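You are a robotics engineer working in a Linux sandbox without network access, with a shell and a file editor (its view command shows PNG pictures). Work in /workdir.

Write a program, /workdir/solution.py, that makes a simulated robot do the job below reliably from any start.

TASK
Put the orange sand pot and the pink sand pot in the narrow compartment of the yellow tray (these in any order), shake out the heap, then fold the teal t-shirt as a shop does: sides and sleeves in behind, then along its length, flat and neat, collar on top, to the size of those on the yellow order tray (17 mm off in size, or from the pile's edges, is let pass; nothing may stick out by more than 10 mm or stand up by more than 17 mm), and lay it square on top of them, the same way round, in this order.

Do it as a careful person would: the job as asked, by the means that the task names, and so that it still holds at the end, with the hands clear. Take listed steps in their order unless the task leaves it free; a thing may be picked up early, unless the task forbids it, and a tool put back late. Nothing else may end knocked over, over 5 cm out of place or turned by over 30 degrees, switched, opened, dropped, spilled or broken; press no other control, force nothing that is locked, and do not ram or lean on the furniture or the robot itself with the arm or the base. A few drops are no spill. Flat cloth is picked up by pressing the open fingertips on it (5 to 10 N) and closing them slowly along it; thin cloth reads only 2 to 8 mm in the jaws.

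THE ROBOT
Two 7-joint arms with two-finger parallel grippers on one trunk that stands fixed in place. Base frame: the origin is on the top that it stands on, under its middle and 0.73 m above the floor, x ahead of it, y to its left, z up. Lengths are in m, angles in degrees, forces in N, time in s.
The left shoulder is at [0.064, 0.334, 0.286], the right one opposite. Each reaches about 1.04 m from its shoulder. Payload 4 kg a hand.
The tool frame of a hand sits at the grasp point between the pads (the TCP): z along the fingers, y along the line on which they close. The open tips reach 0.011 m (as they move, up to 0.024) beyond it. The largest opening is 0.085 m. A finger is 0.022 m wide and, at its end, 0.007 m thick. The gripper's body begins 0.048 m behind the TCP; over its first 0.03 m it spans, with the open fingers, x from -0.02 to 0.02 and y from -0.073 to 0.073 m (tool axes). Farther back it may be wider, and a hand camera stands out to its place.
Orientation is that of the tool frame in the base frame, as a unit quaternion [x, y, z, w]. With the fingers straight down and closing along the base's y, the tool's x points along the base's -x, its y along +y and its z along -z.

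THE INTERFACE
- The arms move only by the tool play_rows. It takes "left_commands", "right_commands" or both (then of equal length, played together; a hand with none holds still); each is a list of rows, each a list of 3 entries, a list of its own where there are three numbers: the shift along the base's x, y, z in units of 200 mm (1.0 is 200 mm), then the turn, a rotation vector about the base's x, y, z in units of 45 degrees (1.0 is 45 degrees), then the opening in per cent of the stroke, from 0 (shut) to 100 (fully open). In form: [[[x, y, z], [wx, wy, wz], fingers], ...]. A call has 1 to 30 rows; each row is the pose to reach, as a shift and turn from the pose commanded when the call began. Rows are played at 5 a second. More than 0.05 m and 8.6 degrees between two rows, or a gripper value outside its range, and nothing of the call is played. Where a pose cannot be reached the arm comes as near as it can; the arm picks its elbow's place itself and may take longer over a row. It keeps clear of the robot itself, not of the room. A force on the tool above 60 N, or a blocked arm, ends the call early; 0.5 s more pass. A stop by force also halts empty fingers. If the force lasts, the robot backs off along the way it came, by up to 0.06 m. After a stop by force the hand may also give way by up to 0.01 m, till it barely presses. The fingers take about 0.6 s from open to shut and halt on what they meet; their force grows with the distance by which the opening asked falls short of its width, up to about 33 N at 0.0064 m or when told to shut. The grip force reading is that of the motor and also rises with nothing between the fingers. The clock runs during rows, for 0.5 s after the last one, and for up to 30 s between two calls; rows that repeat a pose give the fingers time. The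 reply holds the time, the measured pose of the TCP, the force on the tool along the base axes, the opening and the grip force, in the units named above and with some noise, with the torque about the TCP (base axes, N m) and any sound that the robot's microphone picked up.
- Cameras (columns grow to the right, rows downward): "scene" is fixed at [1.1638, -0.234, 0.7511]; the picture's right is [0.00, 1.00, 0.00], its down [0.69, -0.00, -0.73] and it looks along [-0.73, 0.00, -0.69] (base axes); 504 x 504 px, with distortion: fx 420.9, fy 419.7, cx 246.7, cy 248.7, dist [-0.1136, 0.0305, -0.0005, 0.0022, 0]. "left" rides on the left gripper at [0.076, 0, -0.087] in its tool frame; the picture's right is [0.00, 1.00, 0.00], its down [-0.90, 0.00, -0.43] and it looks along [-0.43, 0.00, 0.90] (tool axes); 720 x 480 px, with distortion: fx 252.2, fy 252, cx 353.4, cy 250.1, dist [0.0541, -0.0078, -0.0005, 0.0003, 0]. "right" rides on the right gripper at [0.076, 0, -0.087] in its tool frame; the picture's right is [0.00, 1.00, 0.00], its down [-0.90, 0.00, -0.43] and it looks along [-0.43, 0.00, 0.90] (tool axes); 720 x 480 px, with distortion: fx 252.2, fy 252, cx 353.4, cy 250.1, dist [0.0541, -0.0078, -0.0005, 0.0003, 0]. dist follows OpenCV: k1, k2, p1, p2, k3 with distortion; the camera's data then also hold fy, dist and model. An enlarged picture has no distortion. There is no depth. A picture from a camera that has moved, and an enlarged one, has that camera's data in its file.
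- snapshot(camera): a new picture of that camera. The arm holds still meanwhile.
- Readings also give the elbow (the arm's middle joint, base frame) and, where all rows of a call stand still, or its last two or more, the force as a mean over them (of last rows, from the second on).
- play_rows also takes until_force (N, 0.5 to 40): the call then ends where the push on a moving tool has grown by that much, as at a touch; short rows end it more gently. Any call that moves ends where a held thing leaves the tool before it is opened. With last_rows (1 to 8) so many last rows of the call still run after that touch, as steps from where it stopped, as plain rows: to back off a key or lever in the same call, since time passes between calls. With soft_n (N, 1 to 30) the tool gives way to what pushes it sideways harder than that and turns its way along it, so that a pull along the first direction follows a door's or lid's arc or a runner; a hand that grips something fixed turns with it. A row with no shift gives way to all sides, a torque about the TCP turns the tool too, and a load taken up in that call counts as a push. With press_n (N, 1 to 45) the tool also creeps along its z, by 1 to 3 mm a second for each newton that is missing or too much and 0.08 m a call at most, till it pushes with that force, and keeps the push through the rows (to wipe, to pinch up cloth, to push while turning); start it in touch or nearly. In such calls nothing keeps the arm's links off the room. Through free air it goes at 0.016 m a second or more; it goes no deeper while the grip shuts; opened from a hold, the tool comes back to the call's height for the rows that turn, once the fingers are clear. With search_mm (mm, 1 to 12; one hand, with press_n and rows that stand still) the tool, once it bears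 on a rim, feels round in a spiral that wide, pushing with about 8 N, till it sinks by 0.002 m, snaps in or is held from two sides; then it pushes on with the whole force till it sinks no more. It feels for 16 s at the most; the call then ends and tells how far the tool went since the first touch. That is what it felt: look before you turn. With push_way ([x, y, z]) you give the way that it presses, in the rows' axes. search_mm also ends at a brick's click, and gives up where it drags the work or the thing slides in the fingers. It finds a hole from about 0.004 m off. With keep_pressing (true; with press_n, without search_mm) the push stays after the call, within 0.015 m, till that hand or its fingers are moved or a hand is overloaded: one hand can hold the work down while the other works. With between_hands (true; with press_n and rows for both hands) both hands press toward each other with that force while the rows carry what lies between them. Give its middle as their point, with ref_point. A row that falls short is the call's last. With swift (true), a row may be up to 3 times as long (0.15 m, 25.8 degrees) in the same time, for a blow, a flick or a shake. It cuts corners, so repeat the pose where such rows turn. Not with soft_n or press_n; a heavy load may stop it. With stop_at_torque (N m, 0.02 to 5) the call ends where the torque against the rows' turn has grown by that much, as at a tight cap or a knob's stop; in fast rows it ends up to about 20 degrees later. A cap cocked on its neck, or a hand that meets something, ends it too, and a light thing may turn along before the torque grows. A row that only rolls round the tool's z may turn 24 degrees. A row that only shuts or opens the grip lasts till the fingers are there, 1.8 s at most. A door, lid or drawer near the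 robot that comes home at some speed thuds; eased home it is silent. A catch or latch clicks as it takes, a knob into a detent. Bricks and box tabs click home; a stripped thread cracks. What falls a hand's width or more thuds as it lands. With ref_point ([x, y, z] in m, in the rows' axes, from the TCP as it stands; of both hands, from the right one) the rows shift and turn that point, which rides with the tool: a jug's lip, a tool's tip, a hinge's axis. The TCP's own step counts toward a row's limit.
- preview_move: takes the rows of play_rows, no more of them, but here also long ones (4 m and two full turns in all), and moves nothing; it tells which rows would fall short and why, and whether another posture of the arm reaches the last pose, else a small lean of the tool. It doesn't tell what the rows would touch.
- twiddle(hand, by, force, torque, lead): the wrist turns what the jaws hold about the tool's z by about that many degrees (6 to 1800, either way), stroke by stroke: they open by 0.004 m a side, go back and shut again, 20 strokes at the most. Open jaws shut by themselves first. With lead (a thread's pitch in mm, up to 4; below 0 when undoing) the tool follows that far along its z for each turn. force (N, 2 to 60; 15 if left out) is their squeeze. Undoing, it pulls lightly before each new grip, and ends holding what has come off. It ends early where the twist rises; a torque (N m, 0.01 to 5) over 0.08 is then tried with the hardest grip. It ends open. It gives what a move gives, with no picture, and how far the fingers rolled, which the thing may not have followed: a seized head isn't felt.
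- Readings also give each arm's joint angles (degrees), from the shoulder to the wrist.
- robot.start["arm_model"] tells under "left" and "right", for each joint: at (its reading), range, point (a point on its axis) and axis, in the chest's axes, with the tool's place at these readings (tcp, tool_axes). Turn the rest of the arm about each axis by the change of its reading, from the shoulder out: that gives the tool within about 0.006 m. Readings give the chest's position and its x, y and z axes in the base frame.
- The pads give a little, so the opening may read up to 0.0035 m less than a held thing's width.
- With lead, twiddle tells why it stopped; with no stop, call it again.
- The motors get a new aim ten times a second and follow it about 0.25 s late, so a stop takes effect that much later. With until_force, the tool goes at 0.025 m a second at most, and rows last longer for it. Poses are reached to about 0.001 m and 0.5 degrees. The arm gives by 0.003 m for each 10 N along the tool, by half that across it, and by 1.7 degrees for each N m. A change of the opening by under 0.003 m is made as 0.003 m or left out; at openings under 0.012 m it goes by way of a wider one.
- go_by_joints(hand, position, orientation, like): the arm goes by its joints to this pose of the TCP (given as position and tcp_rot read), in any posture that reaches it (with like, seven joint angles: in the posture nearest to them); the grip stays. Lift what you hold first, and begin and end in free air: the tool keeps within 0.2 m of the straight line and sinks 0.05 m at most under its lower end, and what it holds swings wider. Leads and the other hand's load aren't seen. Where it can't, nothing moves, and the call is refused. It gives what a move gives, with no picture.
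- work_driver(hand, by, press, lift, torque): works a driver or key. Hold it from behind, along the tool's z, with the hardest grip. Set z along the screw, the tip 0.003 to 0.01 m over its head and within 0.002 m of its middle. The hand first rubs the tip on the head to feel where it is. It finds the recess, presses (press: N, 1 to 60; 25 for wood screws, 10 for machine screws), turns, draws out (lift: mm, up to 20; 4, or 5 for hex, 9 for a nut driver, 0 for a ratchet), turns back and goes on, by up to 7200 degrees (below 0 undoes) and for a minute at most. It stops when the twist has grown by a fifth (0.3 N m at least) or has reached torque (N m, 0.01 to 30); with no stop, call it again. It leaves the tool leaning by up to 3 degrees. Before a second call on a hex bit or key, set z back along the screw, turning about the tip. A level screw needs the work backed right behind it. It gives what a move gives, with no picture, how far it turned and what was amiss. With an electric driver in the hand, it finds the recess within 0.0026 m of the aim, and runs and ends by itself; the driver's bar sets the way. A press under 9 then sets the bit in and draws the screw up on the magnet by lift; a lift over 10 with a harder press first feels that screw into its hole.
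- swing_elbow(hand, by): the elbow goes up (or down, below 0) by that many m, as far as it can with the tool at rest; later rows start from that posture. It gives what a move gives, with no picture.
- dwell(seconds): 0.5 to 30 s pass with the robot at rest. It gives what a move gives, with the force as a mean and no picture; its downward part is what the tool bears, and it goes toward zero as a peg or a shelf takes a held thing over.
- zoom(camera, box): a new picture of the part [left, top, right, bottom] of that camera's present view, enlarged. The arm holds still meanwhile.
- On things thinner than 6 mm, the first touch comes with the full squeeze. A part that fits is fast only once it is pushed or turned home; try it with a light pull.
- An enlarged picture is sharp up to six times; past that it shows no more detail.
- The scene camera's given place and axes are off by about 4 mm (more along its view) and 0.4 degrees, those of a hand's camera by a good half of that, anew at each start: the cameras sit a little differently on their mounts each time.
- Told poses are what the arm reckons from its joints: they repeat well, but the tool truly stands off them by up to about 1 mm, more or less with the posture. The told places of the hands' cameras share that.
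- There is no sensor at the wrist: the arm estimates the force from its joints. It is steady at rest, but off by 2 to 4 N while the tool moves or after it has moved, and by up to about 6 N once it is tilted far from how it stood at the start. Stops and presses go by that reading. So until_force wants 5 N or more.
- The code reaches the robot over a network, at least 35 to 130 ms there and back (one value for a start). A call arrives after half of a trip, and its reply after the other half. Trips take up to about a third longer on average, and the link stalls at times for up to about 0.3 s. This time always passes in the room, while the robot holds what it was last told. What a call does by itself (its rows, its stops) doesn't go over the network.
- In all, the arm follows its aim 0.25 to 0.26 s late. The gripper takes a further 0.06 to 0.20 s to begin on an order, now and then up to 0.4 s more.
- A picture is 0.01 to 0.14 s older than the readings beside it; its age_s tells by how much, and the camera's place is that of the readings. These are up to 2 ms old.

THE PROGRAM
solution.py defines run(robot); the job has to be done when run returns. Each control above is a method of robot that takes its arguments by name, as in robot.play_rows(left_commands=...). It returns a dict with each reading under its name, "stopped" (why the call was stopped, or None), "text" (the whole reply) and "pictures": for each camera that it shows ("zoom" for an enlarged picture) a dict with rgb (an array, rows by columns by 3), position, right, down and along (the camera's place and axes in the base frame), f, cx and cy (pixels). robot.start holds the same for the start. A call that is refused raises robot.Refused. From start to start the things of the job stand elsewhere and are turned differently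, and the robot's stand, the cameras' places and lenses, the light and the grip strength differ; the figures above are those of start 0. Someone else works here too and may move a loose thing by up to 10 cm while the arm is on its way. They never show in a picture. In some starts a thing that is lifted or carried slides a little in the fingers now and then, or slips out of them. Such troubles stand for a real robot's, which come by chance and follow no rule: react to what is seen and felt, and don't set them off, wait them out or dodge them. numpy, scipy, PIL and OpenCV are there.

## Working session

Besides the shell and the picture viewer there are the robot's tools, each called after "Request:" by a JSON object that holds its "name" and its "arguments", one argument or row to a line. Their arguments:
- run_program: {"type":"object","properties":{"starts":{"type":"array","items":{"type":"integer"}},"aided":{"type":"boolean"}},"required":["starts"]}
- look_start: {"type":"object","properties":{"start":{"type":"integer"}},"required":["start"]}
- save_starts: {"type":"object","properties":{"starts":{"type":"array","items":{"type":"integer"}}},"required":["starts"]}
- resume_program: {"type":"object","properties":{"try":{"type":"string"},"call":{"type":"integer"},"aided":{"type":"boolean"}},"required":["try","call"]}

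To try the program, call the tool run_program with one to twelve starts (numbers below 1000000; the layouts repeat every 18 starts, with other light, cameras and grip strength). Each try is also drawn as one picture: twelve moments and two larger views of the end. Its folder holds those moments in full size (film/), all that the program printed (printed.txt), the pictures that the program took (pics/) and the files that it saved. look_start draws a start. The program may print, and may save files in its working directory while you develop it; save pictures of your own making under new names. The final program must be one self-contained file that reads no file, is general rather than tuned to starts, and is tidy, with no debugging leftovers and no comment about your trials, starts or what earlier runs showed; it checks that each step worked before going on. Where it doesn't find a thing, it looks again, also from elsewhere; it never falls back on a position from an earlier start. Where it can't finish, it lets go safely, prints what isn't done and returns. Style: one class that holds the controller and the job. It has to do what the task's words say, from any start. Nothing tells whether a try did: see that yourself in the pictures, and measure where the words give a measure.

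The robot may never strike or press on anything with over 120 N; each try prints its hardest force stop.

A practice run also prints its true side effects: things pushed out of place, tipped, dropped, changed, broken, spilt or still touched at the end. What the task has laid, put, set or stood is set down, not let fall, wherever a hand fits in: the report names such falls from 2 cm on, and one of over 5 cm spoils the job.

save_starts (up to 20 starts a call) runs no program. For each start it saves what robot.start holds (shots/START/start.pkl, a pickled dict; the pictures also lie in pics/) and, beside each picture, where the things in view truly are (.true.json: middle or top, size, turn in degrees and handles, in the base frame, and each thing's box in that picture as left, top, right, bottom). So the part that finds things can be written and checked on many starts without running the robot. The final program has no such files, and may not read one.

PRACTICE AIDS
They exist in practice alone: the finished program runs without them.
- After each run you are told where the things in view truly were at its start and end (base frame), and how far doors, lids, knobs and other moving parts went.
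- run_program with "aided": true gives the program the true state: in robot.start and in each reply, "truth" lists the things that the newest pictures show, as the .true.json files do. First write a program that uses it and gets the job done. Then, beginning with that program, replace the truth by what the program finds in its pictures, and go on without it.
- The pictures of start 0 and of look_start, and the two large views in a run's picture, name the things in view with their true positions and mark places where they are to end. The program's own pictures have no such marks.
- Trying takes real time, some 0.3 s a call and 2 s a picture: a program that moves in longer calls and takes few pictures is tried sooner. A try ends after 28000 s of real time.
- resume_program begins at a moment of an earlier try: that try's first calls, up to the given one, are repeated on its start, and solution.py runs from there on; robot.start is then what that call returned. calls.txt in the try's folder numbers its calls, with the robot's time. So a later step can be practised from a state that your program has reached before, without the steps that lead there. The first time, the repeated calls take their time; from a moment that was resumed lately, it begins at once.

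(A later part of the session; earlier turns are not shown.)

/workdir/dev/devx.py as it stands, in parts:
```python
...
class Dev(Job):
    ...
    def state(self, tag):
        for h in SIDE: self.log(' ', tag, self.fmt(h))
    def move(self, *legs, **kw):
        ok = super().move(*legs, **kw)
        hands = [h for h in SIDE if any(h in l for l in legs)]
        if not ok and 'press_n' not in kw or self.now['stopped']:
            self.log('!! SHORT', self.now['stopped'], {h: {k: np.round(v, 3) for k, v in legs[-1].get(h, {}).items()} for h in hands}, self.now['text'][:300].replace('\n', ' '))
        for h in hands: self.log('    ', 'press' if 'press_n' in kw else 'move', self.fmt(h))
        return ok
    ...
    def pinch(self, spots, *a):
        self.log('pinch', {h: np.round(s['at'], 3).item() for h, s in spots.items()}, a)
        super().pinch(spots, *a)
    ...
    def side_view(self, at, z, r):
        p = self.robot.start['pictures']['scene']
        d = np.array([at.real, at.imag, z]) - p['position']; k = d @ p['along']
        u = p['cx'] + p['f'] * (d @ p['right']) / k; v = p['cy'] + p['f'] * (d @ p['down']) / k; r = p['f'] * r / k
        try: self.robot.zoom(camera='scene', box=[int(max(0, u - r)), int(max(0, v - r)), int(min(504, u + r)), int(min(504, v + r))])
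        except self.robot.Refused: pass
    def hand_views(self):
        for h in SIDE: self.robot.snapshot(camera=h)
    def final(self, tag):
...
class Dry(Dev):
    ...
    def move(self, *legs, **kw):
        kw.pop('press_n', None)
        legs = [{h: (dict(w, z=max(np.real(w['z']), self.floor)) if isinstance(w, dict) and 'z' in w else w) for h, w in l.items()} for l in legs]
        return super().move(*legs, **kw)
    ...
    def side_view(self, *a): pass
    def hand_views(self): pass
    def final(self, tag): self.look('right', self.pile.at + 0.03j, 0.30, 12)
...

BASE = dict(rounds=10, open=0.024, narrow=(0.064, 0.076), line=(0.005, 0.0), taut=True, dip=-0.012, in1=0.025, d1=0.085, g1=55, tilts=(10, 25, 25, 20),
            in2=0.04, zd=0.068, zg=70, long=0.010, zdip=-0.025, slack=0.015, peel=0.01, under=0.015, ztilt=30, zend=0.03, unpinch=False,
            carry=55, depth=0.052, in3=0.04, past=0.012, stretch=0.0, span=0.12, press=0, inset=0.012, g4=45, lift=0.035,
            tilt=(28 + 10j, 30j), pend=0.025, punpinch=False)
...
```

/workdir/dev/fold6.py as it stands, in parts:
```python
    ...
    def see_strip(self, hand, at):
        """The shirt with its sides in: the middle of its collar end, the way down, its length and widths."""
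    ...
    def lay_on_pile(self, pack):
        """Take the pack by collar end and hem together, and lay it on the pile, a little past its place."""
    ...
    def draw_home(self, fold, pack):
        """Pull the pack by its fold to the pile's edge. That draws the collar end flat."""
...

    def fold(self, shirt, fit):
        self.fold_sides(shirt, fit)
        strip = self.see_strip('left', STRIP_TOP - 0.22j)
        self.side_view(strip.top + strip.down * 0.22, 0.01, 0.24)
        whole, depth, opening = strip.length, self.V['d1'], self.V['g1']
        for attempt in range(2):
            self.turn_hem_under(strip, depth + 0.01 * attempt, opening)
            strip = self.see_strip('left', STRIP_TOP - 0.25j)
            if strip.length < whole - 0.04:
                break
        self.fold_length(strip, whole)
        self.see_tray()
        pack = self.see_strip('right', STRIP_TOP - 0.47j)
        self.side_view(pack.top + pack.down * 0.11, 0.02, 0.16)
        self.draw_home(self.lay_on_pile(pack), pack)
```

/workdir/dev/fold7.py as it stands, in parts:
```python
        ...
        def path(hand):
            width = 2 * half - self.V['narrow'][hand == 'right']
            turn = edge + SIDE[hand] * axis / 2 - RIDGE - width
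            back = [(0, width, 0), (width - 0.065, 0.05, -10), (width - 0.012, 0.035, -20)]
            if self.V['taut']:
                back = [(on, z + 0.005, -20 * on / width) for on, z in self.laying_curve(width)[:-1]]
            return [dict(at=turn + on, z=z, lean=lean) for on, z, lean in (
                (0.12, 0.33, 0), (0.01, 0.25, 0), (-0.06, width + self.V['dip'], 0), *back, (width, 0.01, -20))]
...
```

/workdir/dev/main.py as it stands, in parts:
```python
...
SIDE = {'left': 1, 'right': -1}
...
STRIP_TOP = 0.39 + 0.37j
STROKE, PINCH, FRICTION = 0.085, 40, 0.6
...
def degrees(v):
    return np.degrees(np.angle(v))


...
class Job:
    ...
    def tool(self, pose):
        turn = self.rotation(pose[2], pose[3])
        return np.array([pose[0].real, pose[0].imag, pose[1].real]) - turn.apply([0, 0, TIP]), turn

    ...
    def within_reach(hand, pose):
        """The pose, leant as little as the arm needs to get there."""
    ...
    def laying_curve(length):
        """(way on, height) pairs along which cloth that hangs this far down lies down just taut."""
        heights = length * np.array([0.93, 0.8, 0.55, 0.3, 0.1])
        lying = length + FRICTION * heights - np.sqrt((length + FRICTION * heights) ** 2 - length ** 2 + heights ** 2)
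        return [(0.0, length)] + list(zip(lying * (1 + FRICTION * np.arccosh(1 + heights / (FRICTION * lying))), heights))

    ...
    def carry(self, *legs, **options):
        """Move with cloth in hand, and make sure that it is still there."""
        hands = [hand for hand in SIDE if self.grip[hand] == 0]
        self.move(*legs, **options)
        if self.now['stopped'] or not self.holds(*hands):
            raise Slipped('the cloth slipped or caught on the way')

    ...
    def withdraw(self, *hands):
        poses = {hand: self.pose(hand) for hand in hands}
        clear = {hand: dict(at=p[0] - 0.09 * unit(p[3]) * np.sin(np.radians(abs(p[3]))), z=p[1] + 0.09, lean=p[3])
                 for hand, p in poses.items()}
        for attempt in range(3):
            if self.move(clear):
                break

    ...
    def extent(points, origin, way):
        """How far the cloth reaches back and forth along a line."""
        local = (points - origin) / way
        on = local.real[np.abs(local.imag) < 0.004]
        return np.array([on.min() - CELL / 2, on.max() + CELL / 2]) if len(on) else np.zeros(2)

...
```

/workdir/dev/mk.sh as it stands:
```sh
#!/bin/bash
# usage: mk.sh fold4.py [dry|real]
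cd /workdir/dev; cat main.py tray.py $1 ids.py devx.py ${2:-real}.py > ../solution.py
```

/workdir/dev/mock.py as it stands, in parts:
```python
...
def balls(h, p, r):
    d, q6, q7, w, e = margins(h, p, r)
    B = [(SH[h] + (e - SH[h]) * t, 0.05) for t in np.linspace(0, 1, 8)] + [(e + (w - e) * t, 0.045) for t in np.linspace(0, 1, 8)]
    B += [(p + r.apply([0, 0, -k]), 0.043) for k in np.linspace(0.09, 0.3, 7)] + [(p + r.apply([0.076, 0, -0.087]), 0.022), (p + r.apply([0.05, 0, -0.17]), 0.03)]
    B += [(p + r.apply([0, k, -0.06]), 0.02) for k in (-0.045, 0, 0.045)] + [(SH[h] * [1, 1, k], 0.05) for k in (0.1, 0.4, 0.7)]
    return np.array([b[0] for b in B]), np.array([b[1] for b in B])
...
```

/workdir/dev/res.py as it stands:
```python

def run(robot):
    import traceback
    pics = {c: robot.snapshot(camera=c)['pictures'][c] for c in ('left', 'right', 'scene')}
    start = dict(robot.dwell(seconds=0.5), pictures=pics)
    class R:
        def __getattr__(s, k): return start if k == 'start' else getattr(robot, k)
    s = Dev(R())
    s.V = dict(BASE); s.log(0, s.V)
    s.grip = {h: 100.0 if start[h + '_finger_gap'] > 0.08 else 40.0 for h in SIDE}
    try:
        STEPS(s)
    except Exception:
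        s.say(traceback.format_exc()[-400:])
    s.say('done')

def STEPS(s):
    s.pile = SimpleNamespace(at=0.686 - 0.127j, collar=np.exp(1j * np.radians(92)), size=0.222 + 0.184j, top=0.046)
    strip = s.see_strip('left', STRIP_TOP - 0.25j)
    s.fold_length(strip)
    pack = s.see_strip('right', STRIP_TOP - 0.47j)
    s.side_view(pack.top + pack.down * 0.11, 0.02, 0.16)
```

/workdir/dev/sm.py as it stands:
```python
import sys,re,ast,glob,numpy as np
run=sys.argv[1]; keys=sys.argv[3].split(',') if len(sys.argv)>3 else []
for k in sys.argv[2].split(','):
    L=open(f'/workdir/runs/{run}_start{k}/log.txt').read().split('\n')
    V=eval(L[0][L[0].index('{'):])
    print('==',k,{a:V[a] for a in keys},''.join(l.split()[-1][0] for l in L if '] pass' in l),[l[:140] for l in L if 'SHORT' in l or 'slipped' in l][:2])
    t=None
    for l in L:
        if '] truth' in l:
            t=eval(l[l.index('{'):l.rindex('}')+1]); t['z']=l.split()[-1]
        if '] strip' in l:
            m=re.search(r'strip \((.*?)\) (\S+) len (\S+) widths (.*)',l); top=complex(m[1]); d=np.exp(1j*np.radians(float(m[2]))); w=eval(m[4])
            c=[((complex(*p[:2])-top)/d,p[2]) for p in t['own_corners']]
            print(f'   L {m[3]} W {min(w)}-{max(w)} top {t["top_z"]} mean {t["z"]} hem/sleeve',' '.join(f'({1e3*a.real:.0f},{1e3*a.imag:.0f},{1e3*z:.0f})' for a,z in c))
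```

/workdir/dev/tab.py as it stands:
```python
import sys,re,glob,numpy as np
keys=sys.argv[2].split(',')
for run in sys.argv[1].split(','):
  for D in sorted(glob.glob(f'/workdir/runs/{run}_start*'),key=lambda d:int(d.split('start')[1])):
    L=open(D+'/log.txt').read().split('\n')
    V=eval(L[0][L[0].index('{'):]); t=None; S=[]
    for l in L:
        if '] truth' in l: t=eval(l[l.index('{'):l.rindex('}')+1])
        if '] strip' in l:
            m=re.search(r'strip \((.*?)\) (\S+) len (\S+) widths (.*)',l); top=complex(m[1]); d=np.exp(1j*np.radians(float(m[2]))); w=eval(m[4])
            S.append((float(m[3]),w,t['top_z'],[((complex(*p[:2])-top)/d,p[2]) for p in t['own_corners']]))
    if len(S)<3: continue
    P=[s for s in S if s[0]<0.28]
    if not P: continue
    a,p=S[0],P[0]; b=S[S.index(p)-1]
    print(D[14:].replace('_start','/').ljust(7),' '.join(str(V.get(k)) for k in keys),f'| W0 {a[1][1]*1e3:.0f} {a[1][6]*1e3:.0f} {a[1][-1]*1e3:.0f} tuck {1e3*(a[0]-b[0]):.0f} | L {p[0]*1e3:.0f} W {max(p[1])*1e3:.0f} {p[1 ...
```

View /tmp/a.png

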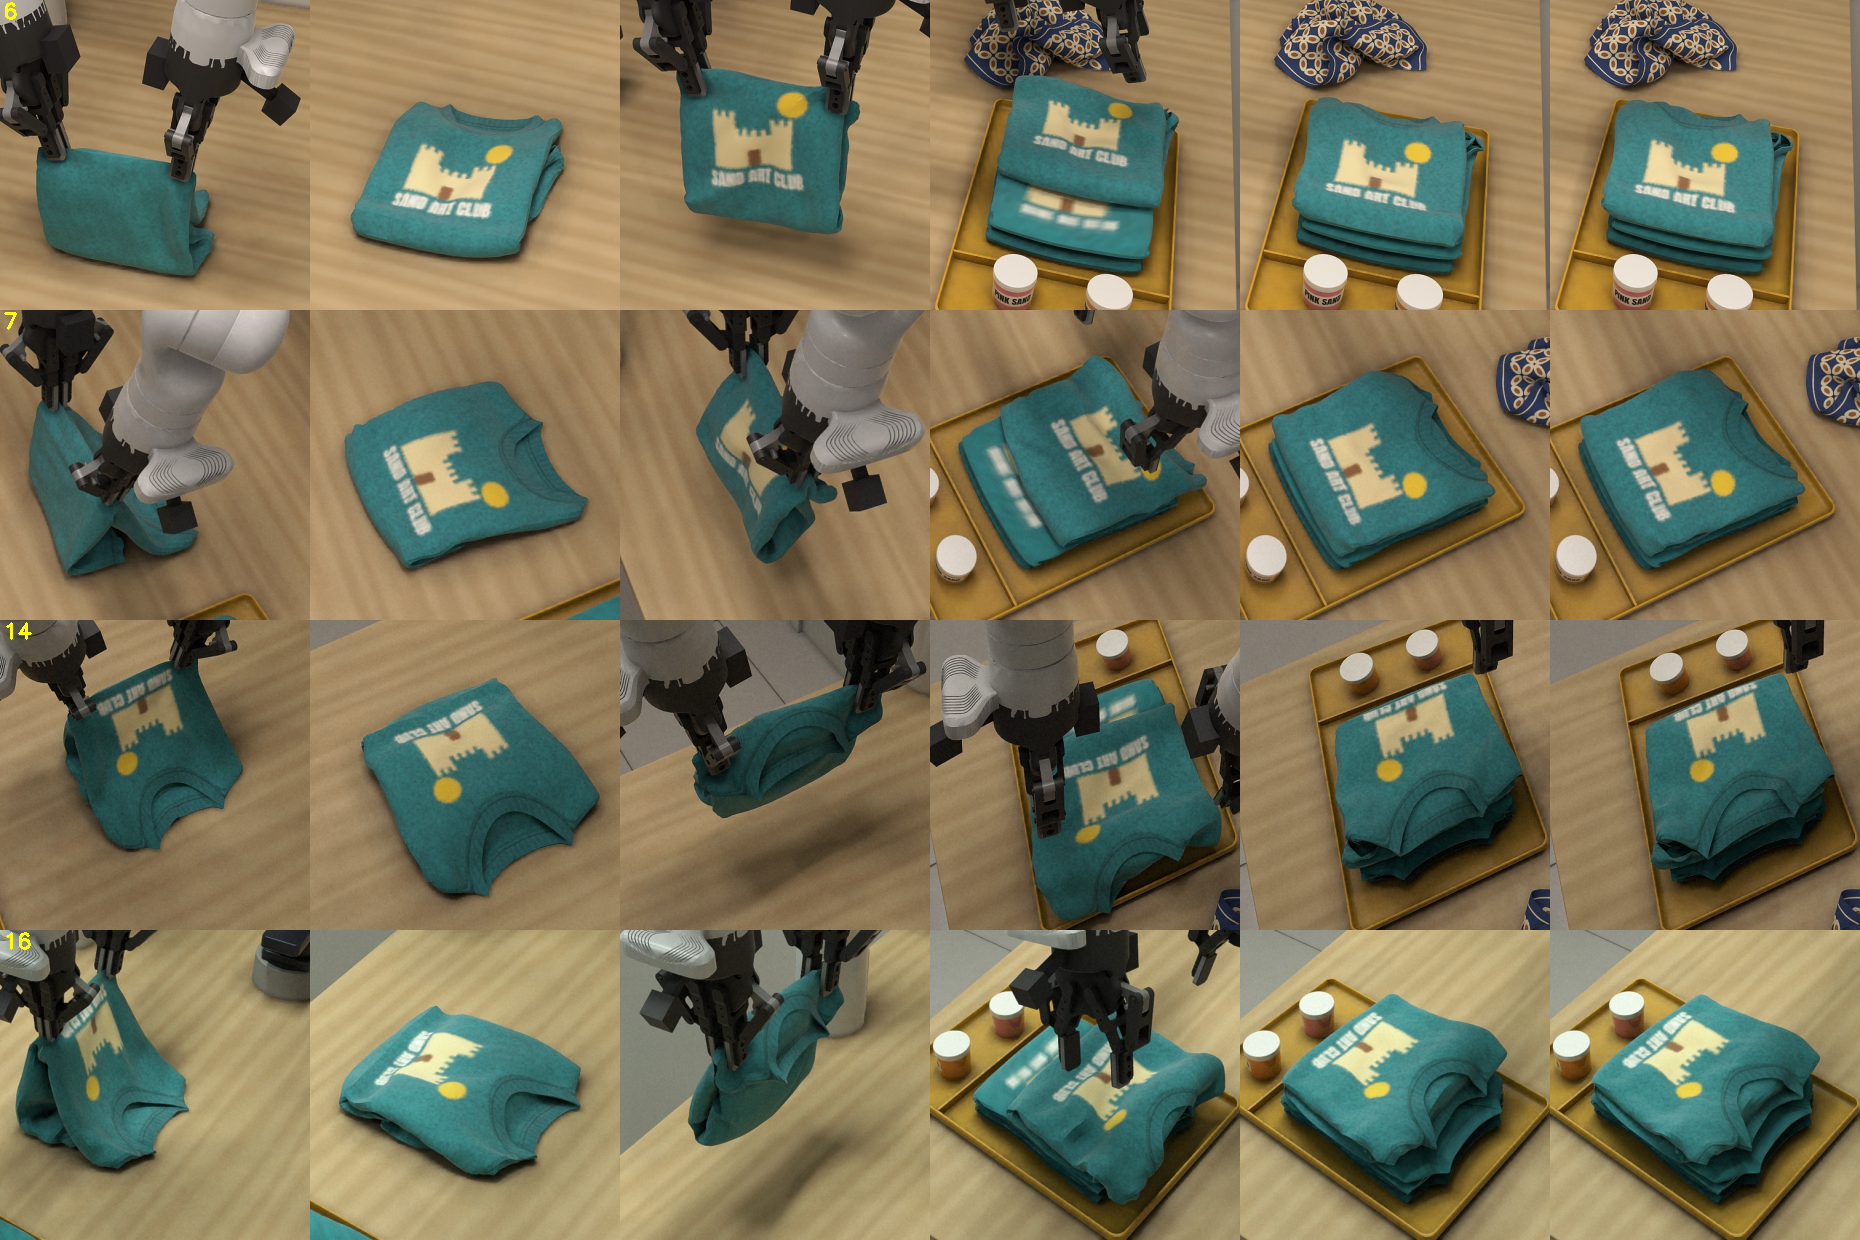

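View /tmp/m.png

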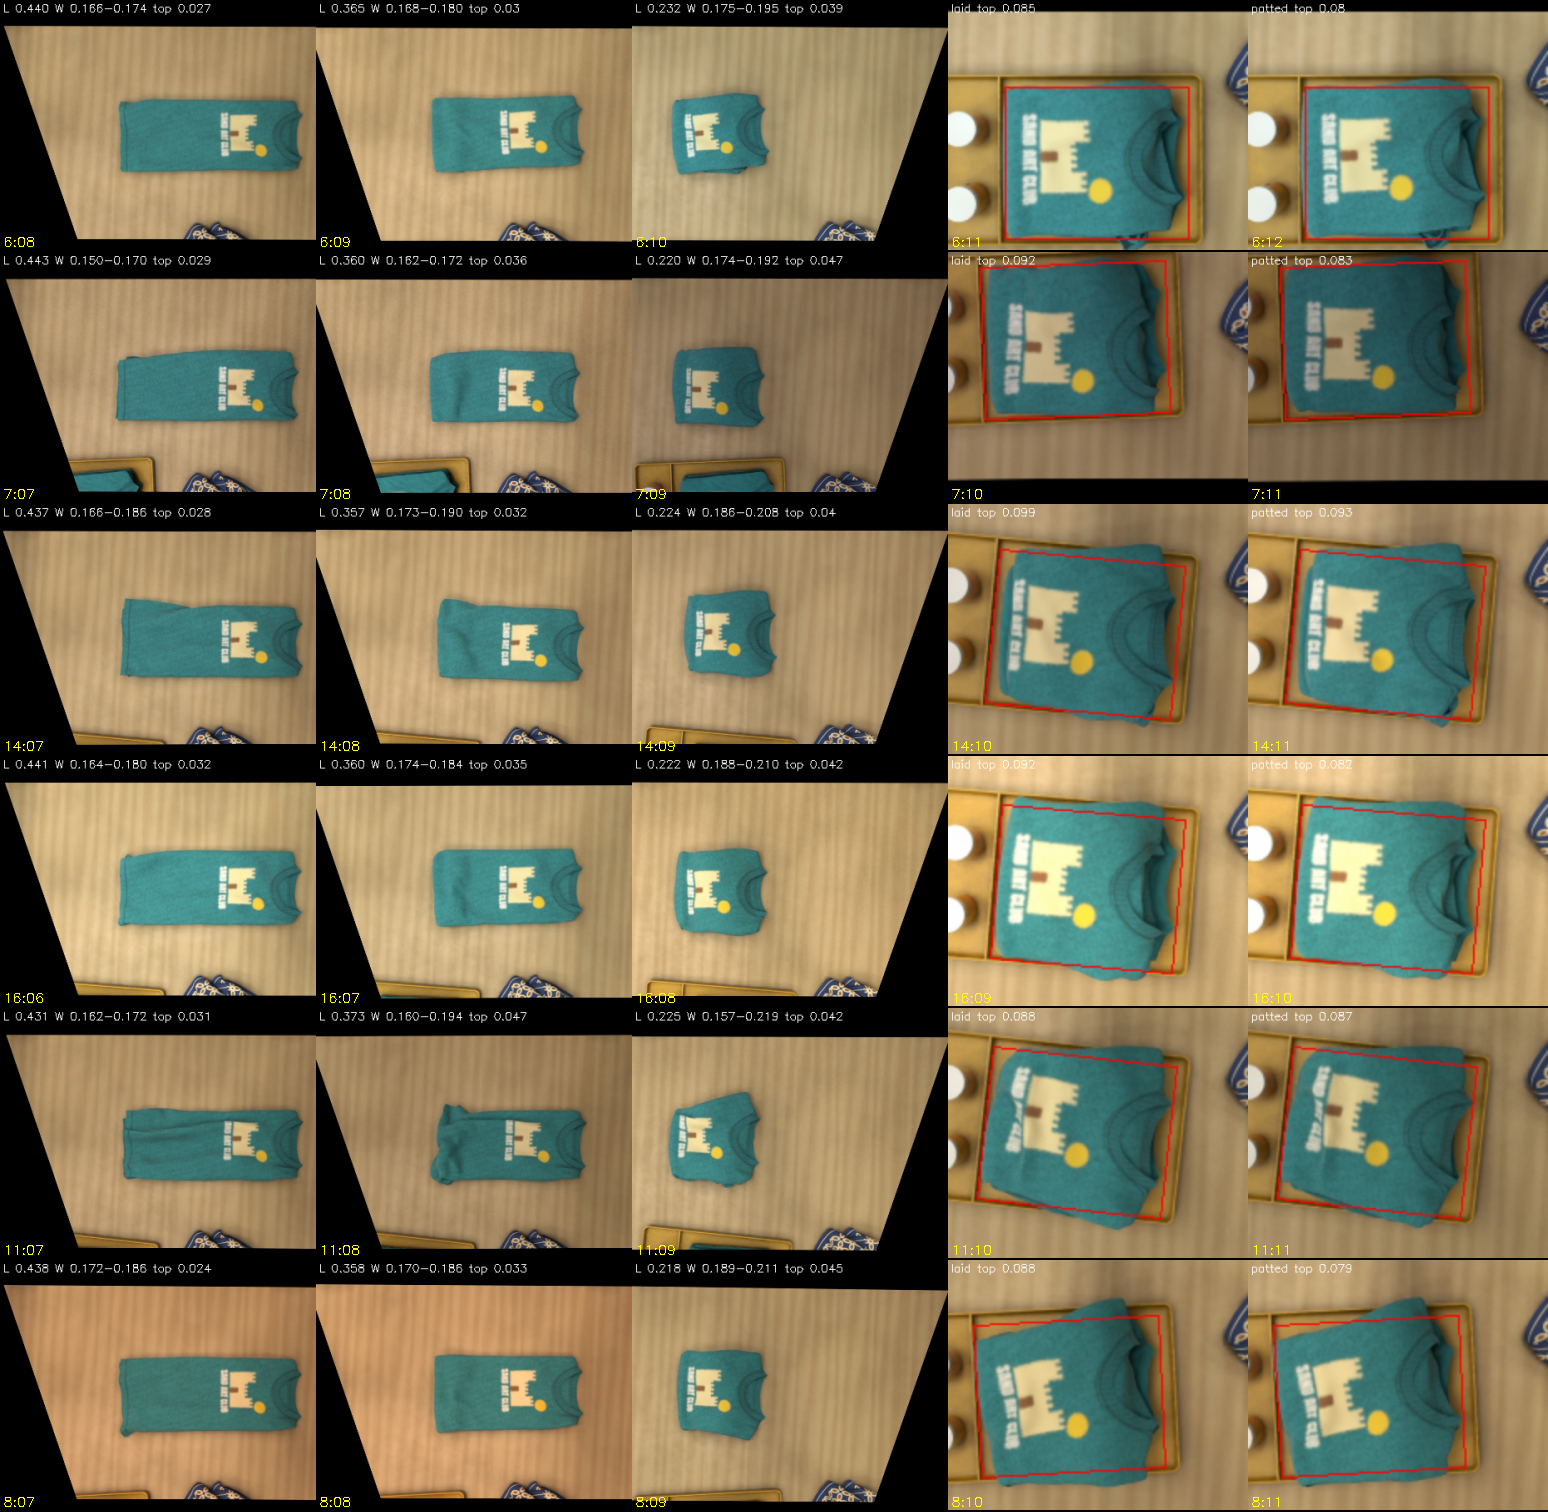

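```bash
cd /workdir/dev; python3 sm.py 016 6,7,14,16,2,3,8,0 high,drag,cut | cut -c1-170; python3 tab.py 015 high,drag,cut,d1,g1; python3 tab.py 014 high,drag,cut,d1,g1
```

```text
== 6 {'high': 0.14, 'drag': 0.02, 'cut': 0.008} hshs []
   L 0.44 W 0.166-0.174 top 0.027 mean 0.008 hem/sleeve (423,-55,2) (422,37,2) (111,-55,16) (91,66,1)
   L 0.365 W 0.168-0.178 top 0.03 mean 0.009 hem/sleeve (281,-48,9) (285,41,4) (113,-54,16) (92,66,1)
   L 0.232 W 0.175-0.193 top 0.039 mean 0.015 hem/sleeve (60,-44,19) (105,61,22) (112,-46,32) (88,52,21)
== 7 {'high': 0.14, 'drag': 0.02, 'cut': 0.008} hs []
   L 0.443 W 0.15-0.17 top 0.029 mean 0.009 hem/sleeve (414,-67,2) (433,10,2) (105,-56,5) (94,56,1)
   L 0.36 W 0.166-0.172 top 0.036 mean 0.011 hem/sleeve (289,-71,15) (299,30,2) (105,-57,5) (94,54,1)
   L 0.22 W 0.174-0.192 top 0.047 mean 0.018 hem/sleeve (72,-73,10) (80,23,12) (78,-61,32) (63,30,8)
== 14 {'high': 0.135, 'drag': 0.015, 'cut': 0.008} hs []
   L 0.437 W 0.168-0.184 top 0.028 mean 0.009 hem/sleeve (434,-50,1) (430,40,2) (113,-33,21) (112,46,4)
   L 0.357 W 0.173-0.189 top 0.032 mean 0.011 hem/sleeve (291,-67,1) (276,37,8) (116,-33,20) (112,44,3)
   L 0.224 W 0.186-0.208 top 0.04 mean 0.017 hem/sleeve (58,-54,16) (60,53,17) (86,-18,32) (82,23,19)
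== 16 {'high': 0.14, 'drag': 0.02, 'cut': 0.008} hs []
   L 0.441 W 0.164-0.18 top 0.032 mean 0.009 hem/sleeve (430,-31,2) (430,58,2) (113,-25,19) (95,55,1)
   L 0.36 W 0.174-0.184 top 0.035 mean 0.01 hem/sleeve (301,-39,2) (295,64,2) (114,-26,18) (94,54,1)
   L 0.222 W 0.188-0.21 top 0.042 mean 0.017 hem/sleeve (54,-42,13) (59,60,15) (78,-6,30) (77,23,16)
== 2 {'high': 0.135, 'drag': 0.025, 'cut': 0.012} hshs []
   L 0.435 W 0.154-0.168 top 0.028 mean 0.009 hem/sleeve (432,-59,2) (423,20,2) (79,-15,9) (108,75,1)
   L 0.351 W 0.158-0.172 top 0.035 mean 0.011 hem/sleeve (307,-67,2) (276,22,3) (82,-17,9) (110,75,1)
   L 0.226 W 0.173-0.203 top 0.043 mean 0.016 hem/sleeve (52,-46,13) (85,33,21) (65,2,23) (54,28,5)
== 3 {'high': 0.135, 'drag': 0.015, 'cut': 0.008} hs []
   L 0.445 W 0.172-0.188 top 0.025 mean 0.008 hem/sleeve (442,-46,2) (430,51,2) (100,-45,12) (108,65,2)
   L 0.352 W 0.172-0.19 top 0.029 mean 0.009 hem/sleeve (273,-52,5) (276,45,4) (99,-45,12) (106,64,2)
   L 0.226 W 0.188-0.222 top 0.044 mean 0.016 hem/sleeve (67,-39,17) (71,55,13) (83,-28,26) (42,9,2)
== 8 {'high': 0.135, 'drag': 0.025, 'cut': 0.012} hs []
   L 0.438 W 0.172-0.18 top 0.024 mean 0.008 hem/sleeve (429,-41,2) (417,59,2) (94,-52,5) (100,60,1)
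   L 0.358 W 0.17-0.184 top 0.033 mean 0.01 hem/sleeve (277,-56,11) (300,41,2) (96,-52,5) (101,61,1)
   L 0.218 W 0.189-0.211 top 0.045 mean 0.017 hem/sleeve (63,-61,12) (71,51,22) (63,-26,17) (71,35,17)
== 0 {'high': 0.135, 'drag': 0.015, 'cut': 0.008} hs ["[341.9 3046s] !! SHORT stopped in row 3 (left hand): the held thing left the tool; the commanded pose is now the me
   L 0.441 W 0.162-0.178 top 0.025 mean 0.008 hem/sleeve (431,-39,2) (421,47,2) (76,-35,8) (119,68,4)
   L 0.363 W 0.162-0.18 top 0.039 mean 0.01 hem/sleeve (282,-37,7) (315,42,2) (78,-36,7) (118,68,3)
   L 0.235 W 0.177-0.197 top 0.04 mean 0.015 hem/sleeve (60,-26,12) (93,55,19) (77,-29,21) (91,43,21)
015/0   0.135 0.02 0.008 0.085 55 | W0 176 176 154 tuck 77 | L 229 W 205 185 top 48 | (87,-69,29) (89,67,26) (69,-35,38) (71,25,4)
015/1   0.145 0.025 0.008 0.085 55 | W0 170 172 176 tuck 74 | L 225 W 220 184 top 45 | (50,-80,12) (55,73,10) (70,-18,24) (55,30,7)
015/2   0.14 0.025 0.014 0.085 55 | W0 166 168 164 tuck 58 | L 222 W 217 179 top 43 | (37,-53,4) (49,71,16) (107,-32,35) (37,10,3)
015/3   0.135 0.02 0.008 0.085 55 | W0 174 178 174 tuck 81 | L 228 W 204 192 top 36 | (34,-58,7) (85,55,20) (98,-36,23) (76,35,6)
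015/4   0.14 0.025 0.014 0.085 55 | W0 178 178 182 tuck 84 | L 231 W 230 204 top 41 | (54,-47,5) (76,50,17) (76,-9,21) (58,12,3)
015/5   0.135 0.02 0.008 0.085 55 | W0 174 176 170 tuck 58 | L 227 W 200 192 top 40 | (48,-34,13) (87,57,16) (80,-41,28) (91,35,9)
015/6   0.145 0.025 0.008 0.085 55 | W0 180 170 160 tuck 69 | L 232 W 218 190 top 40 | (55,-41,11) (53,58,8) (84,-13,23) (46,25,3)
015/7   0.145 0.025 0.008 0.085 55 | W0 170 172 186 tuck 72 | L 231 W 216 184 top 34 | (62,-46,15) (58,78,5) (83,-32,17) (47,12,6)
015/8   0.14 0.025 0.014 0.085 55 | W0 172 170 166 tuck 73 | L 219 W 204 184 top 43 | (49,-62,21) (64,63,21) (85,-24,29) (80,35,9)
015/14  0.135 0.02 0.008 0.085 55 | W0 168 168 156 tuck 72 | L 218 W 192 184 top 46 | (69,-31,27) (94,60,32) (104,-35,38) (76,38,18)
015/16  0.145 0.025 0.008 0.085 55 | W0 174 178 162 tuck 70 | L 220 W 215 185 top 41 | (56,-42,16) (68,51,11) (74,-3,29) (72,24,4)
014/1   0.15 0.015 None 0.085 55 | W0 178 182 174 tuck 56 | L 232 W 225 195 top 38 | (41,-54,9) (60,67,12) (82,12,18) (51,15,10)
014/3   0.15 0.015 None 0.085 55 | W0 174 176 160 tuck 63 | L 231 W 216 192 top 50 | (70,14,7) (84,33,2) (89,-19,35) (72,14,11)
014/4   0.17 0.015 None 0.085 55 | W0 172 176 180 tuck 84 | L 235 W 212 192 top 40 | (45,-26,14) (69,68,14) (93,7,22) (99,12,5)
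014/6   0.135 0.012 None 0.085 55 | W0 174 172 188 tuck 81 | L 228 W 198 184 top 39 | (60,-51,17) (90,50,19) (89,-49,21) (79,44,8)
014/7   0.17 0.015 None 0.085 55 | W0 172 174 182 tuck 74 | L 230 W 253 204 top 39 | (21,-75,8) (51,81,4) (38,27,1) (80,-2,5)
014/8   0.15 0.025 None 0.085 55 | W0 168 170 180 tuck 84 | L 230 W 198 182 top 38 | (52,-24,6) (84,52,10) (90,-24,22) (95,38,20)
014/11  0.15 0.015 None 0.085 55 | W0 172 174 168 tuck 82 | L 225 W 200 188 top 39 | (50,-34,9) (101,49,22) (94,-16,18) (81,49,9)
014/14  0.17 0.015 None 0.085 55 | W0 170 174 192 tuck 86 | L 222 W 208 194 top 37 | (48,-51,16) (38,57,11) (105,-2,18) (95,22,5)
014/16  0.15 0.025 None 0.085 55 | W0 176 174 170 tuck 69 | L 213 W 214 192 top 45 | (63,-51,21) (61,57,17) (86,-20,29) (50,16,11)
```

```bash
cd /workdir/dev; cat mock.py dry.py t5.py cl.py; cat ../runs/016_start7/calls.txt | sed -n '128,140p'; python3 -c "
import json;print(json.load(open('/workdir/runs/016_start7/pics/194_zoom.json')))
import cv2;print(cv2.imread('/workdir/runs/016_start7/pics/194_zoom.png').shape)"
```

```text
import numpy as np, pickle, json
from scipy.spatial.transform import Rotation as Rot
class Refused(Exception): pass
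SH = {'left': np.array([0.064, 0.334, 0.286]), 'right': np.array([0.064, -0.334, 0.286])}
def margins(h, p, r):
    z = r.apply([0, 0, 1]); w = p - 0.3095 * z - SH[h]; d = np.linalg.norm(w)
    if not 0.15 < d < 0.733: return d, 180, 0, w + SH[h], SH[h]
    u = w / d; up = np.array([0, 0, 1.0]) - u * u[2]; up /= np.linalg.norm(up)
    a = (0.421 ** 2 - 0.314 ** 2 + d * d) / (2 * d); e = a * u + np.sqrt(0.421 ** 2 - a * a) * up
    f = w - e; n = np.cross(up, u); x = r.apply([1, 0, 0])
    ref = -np.cross(n, z); q7 = np.degrees(np.arctan2(x @ np.cross(z, ref), x @ ref))
    return d, np.degrees(np.arccos(f @ z / 0.314)), q7, w + SH[h], e + SH[h]
def balls(h, p, r):
    d, q6, q7, w, e = margins(h, p, r)
    B = [(SH[h] + (e - SH[h]) * t, 0.05) for t in np.linspace(0, 1, 8)] + [(e + (w - e) * t, 0.045) for t in np.linspace(0, 1, 8)]
    B += [(p + r.apply([0, 0, -k]), 0.043) for k in np.linspace(0.09, 0.3, 7)] + [(p + r.apply([0.076, 0, -0.087]), 0.022), (p + r.apply([0.05, 0, -0.17]), 0.03)]
    B += [(p + r.apply([0, k, -0.06]), 0.02) for k in (-0.045, 0, 0.045)] + [(SH[h] * [1, 1, k], 0.05) for k in (0.1, 0.4, 0.7)]
    return np.array([b[0] for b in B]), np.array([b[1] for b in B])
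class Mock:
    Refused = Refused
    def __init__(s, i):
        s.start = pickle.load(open(f'/workdir/shots/{i}/start.pkl', 'rb'))
        s.start['truth'] = json.load(open(f'/workdir/shots/{i}/pics/000_scene.true.json'))['things']
        s.st = dict(s.start); s.n = 0
    def reply(s):
        s.n += 1
        return dict(s.st, stopped=None)
    def go_by_joints(s, hand, position, orientation, like=None):
        s.st[hand + '_position'] = position; s.st[hand + '_tcp_rot'] = orientation; return s.reply()
    def play_rows(s, left_commands=None, right_commands=None, **kw):
        import traceback
        who = [f.name for f in traceback.extract_stack() if f.name not in ('move', 'play_rows', '<module>', 'run')][-2:]
        tr = {}; warn = {}
        if left_commands and right_commands: assert len(left_commands) == len(right_commands)
        for h, rows in (('left', left_commands), ('right', right_commands)):
            if not rows: continue
            assert 1 <= len(rows) <= 30
            json.dumps(rows)
            p0 = np.array(s.st[h + '_position']); r0 = Rot.from_quat(s.st[h + '_tcp_rot']); pp, rr = p0, r0
            m = 3 if kw.get('swift') else 1
            tr[h] = []
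            for d, w, g in rows:
                p = p0 + 0.2 * np.array(d); r = Rot.from_rotvec(np.radians(45 * np.array(w))) * r0
                assert np.linalg.norm(p - pp) <= 0.05 * m and np.degrees((r * rr.inv()).magnitude()) <= 8.6 * m and 0 <= g <= 100, (h, p - pp, np.degrees((r * rr.inv()).magnitude()))
                pp, rr = p, r; tr[h].append((p, r))
                dd, q6, q7, w, e = margins(h, p, r)
                if not (0.247 < dd < 0.728 and q6 < 114): warn['reach' + h] = (p.round(3), round(dd, 3), round(q6))
                if abs(q7) > 168: warn['q7' + h] = (p.round(3), round(q7))
                if h == 'left' and max(e[1], w[1]) > 0.40: warn['wall'] = (p.round(3), e.round(2), w.round(2))
            s.st[h + '_position'] = pp.tolist(); s.st[h + '_tcp_rot'] = rr.as_quat().tolist(); s.st[h + '_finger_gap'] = max(0.004, g * 0.00085)
            n = len(rows)
        worst = 0.025
        for k in range(n):
            (a, ra), (b, rb) = [balls(h, *(tr[h][k] if h in tr else (np.array(s.st[h + '_position']), Rot.from_quat(s.st[h + '_tcp_rot'])))) for h in ('left', 'right')]
            D = np.linalg.norm(a[:, None] - b, axis=-1) - ra[:, None] - rb
            if D.min() < worst: worst = D.min(); warn['arms'] = (round(float(worst), 3), tuple(int(v) for v in np.unravel_index(D.argmin(), D.shape)), a[16].round(2), b[16].round(2))
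        if warn: print('  !!', s.n, who, warn)
        s.st['t'] += 0.2 * n + 0.6
        return s.reply()
    def snapshot(s, camera): return s.reply()
    def dwell(s, seconds): return s.reply()
    def zoom(s, camera, box):
        r = s.reply(); r['pictures'] = {'zoom': s.start['pictures'][camera]}; return r

def run(robot, floor=0.125):
    s = Dry(robot); s.floor = floor
    me = IDS[tuple(s.thing('orange sand pot')['centre'][:2])]
    s.V = variant(me); s.log(me, s.V)
    s.true_pile(); s.script(me)
    s.ready('right',180); s.ready('left',90)
    shirt, fit = s.spread()
    s.fold(shirt, fit)
    s.say('done')
import sys,os; sys.path[:0]=['/workdir','/workdir/dev']; os.chdir('/workdir/tmp')
import solution as S, mock
for i in map(int,sys.argv[1:]):
    print('=====',i); m=mock.Mock(i); S.run(m,0.0); print(m.st['t'],m.n); os.system('grep -E "] pass|SHORT|strip|refit" log.txt | cut -c1-200')
import sys; sys.path[:0]=['/workdir','/workdir/dev']
import numpy as np, mock, solution as S
J=S.Job.__new__(S.Job)
def clear(pl,pr):
    pl=J.within_reach('left',pl); pr=J.within_reach('right',pr)
    (a,ra),(b,rb)=[mock.balls(h,*J.tool(p)) for h,p in (('left',pl),('right',pr))]
    return (np.linalg.norm(a[:,None]-b,axis=-1)-ra[:,None]-rb).min(),pl[3],pr[3]
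piles=[(0.685-0.124j,3),(0.772-0.102j,0),(0.744-0.134j,4),(0.77-0.115j,-13),(0.723-0.126j,-6)]
for name,(on,z) in dict(end=(0.055,0.07),touch=(-0.13,0.23)).items():
  print(name)
  for L,R in [(19-8j,3+8j),(19-12j,3+12j),(22,25j),(28+10j,30j),(32+15j,5+35j),(35+20j,5+40j),(38+25j,5+45j),(30+10j,-5+25j)]:
    out=[]
    for at,t in piles:
        way=1j*np.exp(1j*np.radians(t)); ac=-1j*way; m=at+way*on
        c,l,r=clear(np.array([m-0.055*ac,z,t,L*ac,0]),np.array([m+0.055*ac,z,180+t,R*ac,0]))
        out.append(f'{c*1e3:4.0f} L{(l/ac).real:3.0f},{(l/ac).imag:3.0f} R{(r/ac).real:3.0f},{(r/ac).imag:3.0f}')
    print(f'{str(L):9} {str(R):9}',' | '.join(out))
128 286.0 s play_rows
129 286.0 s zoom
130 286.8 s play_rows
131 288.4 s play_rows
132 288.4 s zoom
133 288.5 s zoom
134 290.8 s go_by_joints
135 299.5 s go_by_joints
136 302.6 s play_rows
137 303.8 s play_rows
138 304.9 s play_rows
139 308.3 s play_rows
140 310.3 s play_rows
{'position': [0.9287, -0.4918, 0.939], 'right': [0.3623, 0.9321, 0.0], 'down': [0.7677, -0.2984, -0.5671], 'along': [-0.5286, 0.2054, -0.8237], 'f': 1311.8, 'cx': -112.4, 'cy': -45.8, 'age_s': 0.04}
(504, 504, 3)
```

```bash
cd /workdir/dev; cat > cl2.py <<'E'
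import sys; sys.path[:0]=['/workdir','/workdir/dev']
import numpy as np, mock, solution as S
J=S.Job.__new__(S.Job)
def clear(pl,pr):
    pl=J.within_reach('left',pl); pr=J.within_reach('right',pr)
    (a,ra),(b,rb)=[mock.balls(h,*J.tool(p)) for h,p in (('left',pl),('right',pr))]
    return (np.linalg.norm(a[:,None]-b,axis=-1)-ra[:,None]-rb).min(),pl[3],pr[3]
piles=[(0.685-0.124j,3),(0.772-0.102j,0),(0.744-0.134j,4),(0.77-0.115j,-13),(0.39-0.15j,0)]
for name,(on,z) in dict(end=(0.05,0.06),touch=(-0.13,0.23)).items():
  print(name)
  for L,R in [(12-15j,-8+15j),(12-8j,-8+8j),(19-12j,0+12j),(19-18j,0+15j),(25-15j,0+10j),(15-22j,0+20j)]:
    out=[]
    for at,t in piles:
        way=1j*np.exp(1j*np.radians(t)); ac=-1j*way; m=at+way*on
        c,l,r=clear(np.array([m-0.075*ac,z,270+t,L*ac,0]),np.array([m+0.075*ac,z,90+t,R*ac,0]))
        out.append(f'{c*1e3:4.0f} L{(l/ac).real:3.0f},{(l/ac).imag:3.0f} R{(r/ac).real:3.0f},{(r/ac).imag:3.0f}')
    print(f'{str(L):9} {str(R):9}',' | '.join(out))
E
python3 cl2.py
```

```text
end
(12-15j)  (-8+15j)    50 L 12,-15 R  2, 18 |   43 L 12,-15 R 16, 24 |   43 L 12,-15 R 12, 20 |   49 L 12,-15 R 11, 26 |   61 L 12,-15 R -8, 15
(12-8j)   (-8+8j)     40 L 12, -8 R  3, 12 |   31 L 12, -8 R 18, 17 |   31 L 12, -8 R 13, 13 |   36 L 12, -8 R 14, 21 |   54 L 12, -8 R -8,  8
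(19-12j)  12j         54 L 19,-12 R  3, 13 |   45 L 19,-12 R 17, 18 |   46 L 19,-12 R 13, 15 |   49 L 19,-12 R 14, 20 |   57 L 19,-12 R  0, 12
(19-18j)  15j         60 L 19,-18 R  3, 16 |   51 L 19,-18 R 17, 21 |   52 L 19,-18 R 12, 18 |   56 L 19,-18 R 13, 23 |   63 L 19,-18 R  0, 15
(25-15j)  10j         63 L 25,-15 R  4, 11 |   53 L 25,-15 R 18, 17 |   54 L 25,-15 R 13, 13 |   57 L 25,-15 R 15, 19 |   67 L 25,-15 R  0, 10
(15-22j)  20j         62 L 15,-22 R  1, 20 |   55 L 15,-22 R 16, 26 |   55 L 15,-22 R 12, 23 |   59 L 15,-22 R 11, 27 |   64 L 15,-22 R  0, 20
touch
(12-15j)  (-8+15j)    51 L 16,-20 R  8, 16 |   55 L 22,-24 R 20, 19 |   54 L 22,-26 R 18, 16 |   59 L 20,-20 R 10, 21 |   61 L 12,-15 R -8, 15
(12-8j)   (-8+8j)     49 L 19,-17 R  8,  9 |   50 L 25,-20 R 21, 12 |   52 L 25,-23 R 18,  9 |   53 L 23,-14 R 12, 15 |   26 L 12, -8 R -8,  8
(19-12j)  12j         53 L 22,-15 R  8, 13 |   53 L 26,-18 R 21, 15 |   56 L 27,-21 R 18, 13 |   55 L 23,-14 R 12, 16 |   48 L 19,-12 R  0, 12
(19-18j)  15j         54 L 19,-18 R  8, 16 |   54 L 23,-22 R 20, 18 |   56 L 24,-24 R 18, 16 |   57 L 21,-19 R 11, 19 |   63 L 19,-18 R  0, 15
(25-15j)  10j         51 L 25,-15 R  8, 11 |   53 L 28,-17 R 21, 13 |   56 L 29,-19 R 18, 11 |   55 L 25,-15 R 13, 14 |   51 L 25,-15 R  0, 10
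(15-22j)  20j         56 L 15,-22 R  8, 21 |   58 L 19,-26 R 20, 23 |   58 L 20,-28 R 18, 21 |   63 L 18,-24 R 10, 23 |   64 L 15,-22 R  0, 20
```

```bash
cd /workdir/dev; python3 - <<'E'
s=open('fold6.py').read()
i=s.index('    def fold(self, shirt, fit):')
new='''    def lay_by_sides(self, pack):
        """Take the pack by its two long edges near the collar, and lay it on the pile."""
        V = self.V
        depth, opening, way = V['sdepth'], V['sopen'], self.pile.collar
        inset, line = opening / 100 * STROKE / 2 - V['sout'], pack.top + depth * pack.down
        ends = self.extent(pack.points, line, 1j * pack.down) + [inset, -inset]
        middle, span = line + 1j * pack.down * ends.mean(), np.ptp(ends)

        def leg(at, z, way, span=span, leans=V['sleans'], **more):
            return {hand: dict(at=at + 0.5j * side * span * way, z=z, yaw=degrees(way) + 90 + 90 * side, lean=-1j * way * lean,
                               inward=-1j * side * way, **more) for (hand, side), lean in zip(SIDE.items(), leans)}
        up = -pack.down
        self.pinch(leg(middle, 0, up), 0.012, opening)
        self.state('pack held')
        length, top = pack.length - depth - 0.01, self.pile.top
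        span += V['stretch']
        self.carry(leg(middle - 0.01 * up, 0.05, up, span), leg(middle - 0.05 * up, 0.12, up, span),
                   leg(middle - 0.11 * up, top + length + 0.04, up, span), step=0.04)
        self.side_view(middle + 0.1 * pack.down, 0.13, 0.16)
        self.hand_views()
        end = self.pile.at + way * (pack.length / 2 - depth + V['spast'])
        touch, slip = end - way * (length + V['sslip']), V['sslip']
        self.carry(leg(touch - 0.02 * way, top + length + 0.04, way, span), rest=2, step=0.04)
        self.carry(*[leg(touch + way * (on + slip * min(1, 3 * on / length)), top + 0.01 + z, way, span) for on, z in self.laying_curve(length)[:-2]],
                   leg(end, top + 0.04, way, span), step=0.03)
        self.side_view(self.pile.at, 0.06, 0.17)
        self.carry(leg(end, top + V['send'], way, span), step=0.015)
        self.state('on pile')
        self.move({hand: dict(grip=V['srel']) for hand in SIDE})
        self.withdraw(*SIDE)
        self.side_view(self.pile.at, 0.06, 0.17)

'''
s=s[:i]+new+s[i:]
s=s.replace("        self.draw_home(self.lay_on_pile(pack), pack)","""        if self.V['how'] == 'side':
            self.lay_by_sides(pack)
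        else:
            self.draw_home(self.lay_on_pile(pack), pack)""")
open('fold8.py','w').write(s)
d=open('devx.py').read()
i=d.index('BASE = dict(')
d=d[:i]+'''BASE = dict(rounds=10, open=0.024, narrow=(0.086, 0.076), line=(-0.005, 0.003), taut=True, dip=-0.012, in1=0.025, d1=0.085, g1=55, tilts=(10, 25, 25, 20),
            in2=0.02, high=0.13, drag=0.02, cut=-0.005, carry=80, depth=0.078, in3=0.026, past=0.03, stretch=0.0, span=0.13, press=0, inset=0.012, g4=50, lift=0.04,
            how='side', sdepth=0.075, sopen=65, sout=0.008, sleans=(14 - 12j, -6 + 12j), spast=0.0, sslip=0.015, send=0.014, srel=55)
ORDER = [0, 1, 4, 5, 6, 11, 14, 16, 2, 3, 7, 8]
def variant(me):
    i = ORDER.index(me) if me in ORDER else me % 12
    V = dict(BASE)
    return V
'''
open('devx.py','w').write(d)
r=open('res.py').read()
i=r.index('def STEPS')
r=r[:i]+'''def STEPS(s):
    s.pile = SimpleNamespace(at=0.686 - 0.127j, collar=np.exp(1j * np.radians(92)), size=0.222 + 0.184j, top=0.046)
    pack = s.see_strip('right', STRIP_TOP - 0.47j)
    s.lay_by_sides(pack)
    s.final('laid')
'''
open('res.py','w').write(r)
E
./mk.sh fold8.py dry; python3 t5.py 0 1 7 | grep -v "'wall'\|] strip\|] pass"; ./mk.sh fold8.py res
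```

```text
===== 0
  !! 78 ['see_shirt', 'look'] {'q7right': (array([ 0.4  , -0.34 ,  0.224]), -170)}
done
163.00000000000009 109
===== 1
  !! 78 ['see_shirt', 'look'] {'q7right': (array([ 0.4  , -0.34 ,  0.224]), -170)}
done
161.60000000000005 109
===== 7
  !! 78 ['see_shirt', 'look'] {'q7right': (array([ 0.4  , -0.34 ,  0.224]), -170)}
done
161.40000000000003 109
```

Request:
{"name": "resume_program", "arguments": {
  "try": "016_start7",
  "call": 133,
  "aided": true
}}

```text
start 7: the program ran to its end; ended at 331 s after 31 calls; force stops 0; side effects: none; picture: runs/022_start7/film.png
truly, at the start (base frame, m): orange sand pot middle [0.5, -0.242, 0.022], turned 15.0 degrees; narrow compartment of the yellow tray top [0.692, -0.302, 0.004], turned 2.0 degrees; pink sand pot middle [0.51, -0.123, 0.022], turned 4.0 degrees; teal t-shirt middle [0.253, -0.165, 0.032], its own corners (two of the hem, then the upper outer ends) [[0.249, -0.086, 0.001], [0.258, -0.158, 0.001], [0.155, -0.214, 0.001], [0.33, -0.11, 0.001]], the middle of its top edge [0.231, -0.249, 0.005], 20% lying open; folded teal t-shirt middle [0.685, -0.124, 0.035], turned 3.0 degrees; folded teal t-shirt middle [0.684, -0.126, 0.014], turned 2.0 degrees
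truly, at the end (base frame, m): orange sand pot middle [0.736, -0.299, 0.026], turned 14.0 degrees; narrow compartment of the yellow tray top [0.692, -0.302, 0.004], turned 2.0 degrees; pink sand pot middle [0.646, -0.304, 0.026], turned 3.0 degrees; teal t-shirt middle [0.704, -0.164, 0.058], its own corners (two of the hem, then the upper outer ends) [[0.64, -0.172, 0.058], [0.731, -0.12, 0.058], [0.691, -0.196, 0.065], [0.597, -0.177, 0.006]], the middle of its top edge [0.707, -0.029, 0.047], 33% lying open; folded teal t-shirt middle [0.685, -0.124, 0.035], turned 3.0 degrees; folded teal t-shirt middle [0.684, -0.126, 0.014], turned 2.0 degrees; yellow order tray middle [0.686, -0.167, 0.008], turned 2.0 degrees; batik mat middle [0.692, 0.179, 0.023], its own corners [[0.651, 0.261, 0.001], [0.79, 0.179, 0.002], [0.739, 0.233, 0.026], [0.625, 0.121, 0.001]], 22% lying open
done
```

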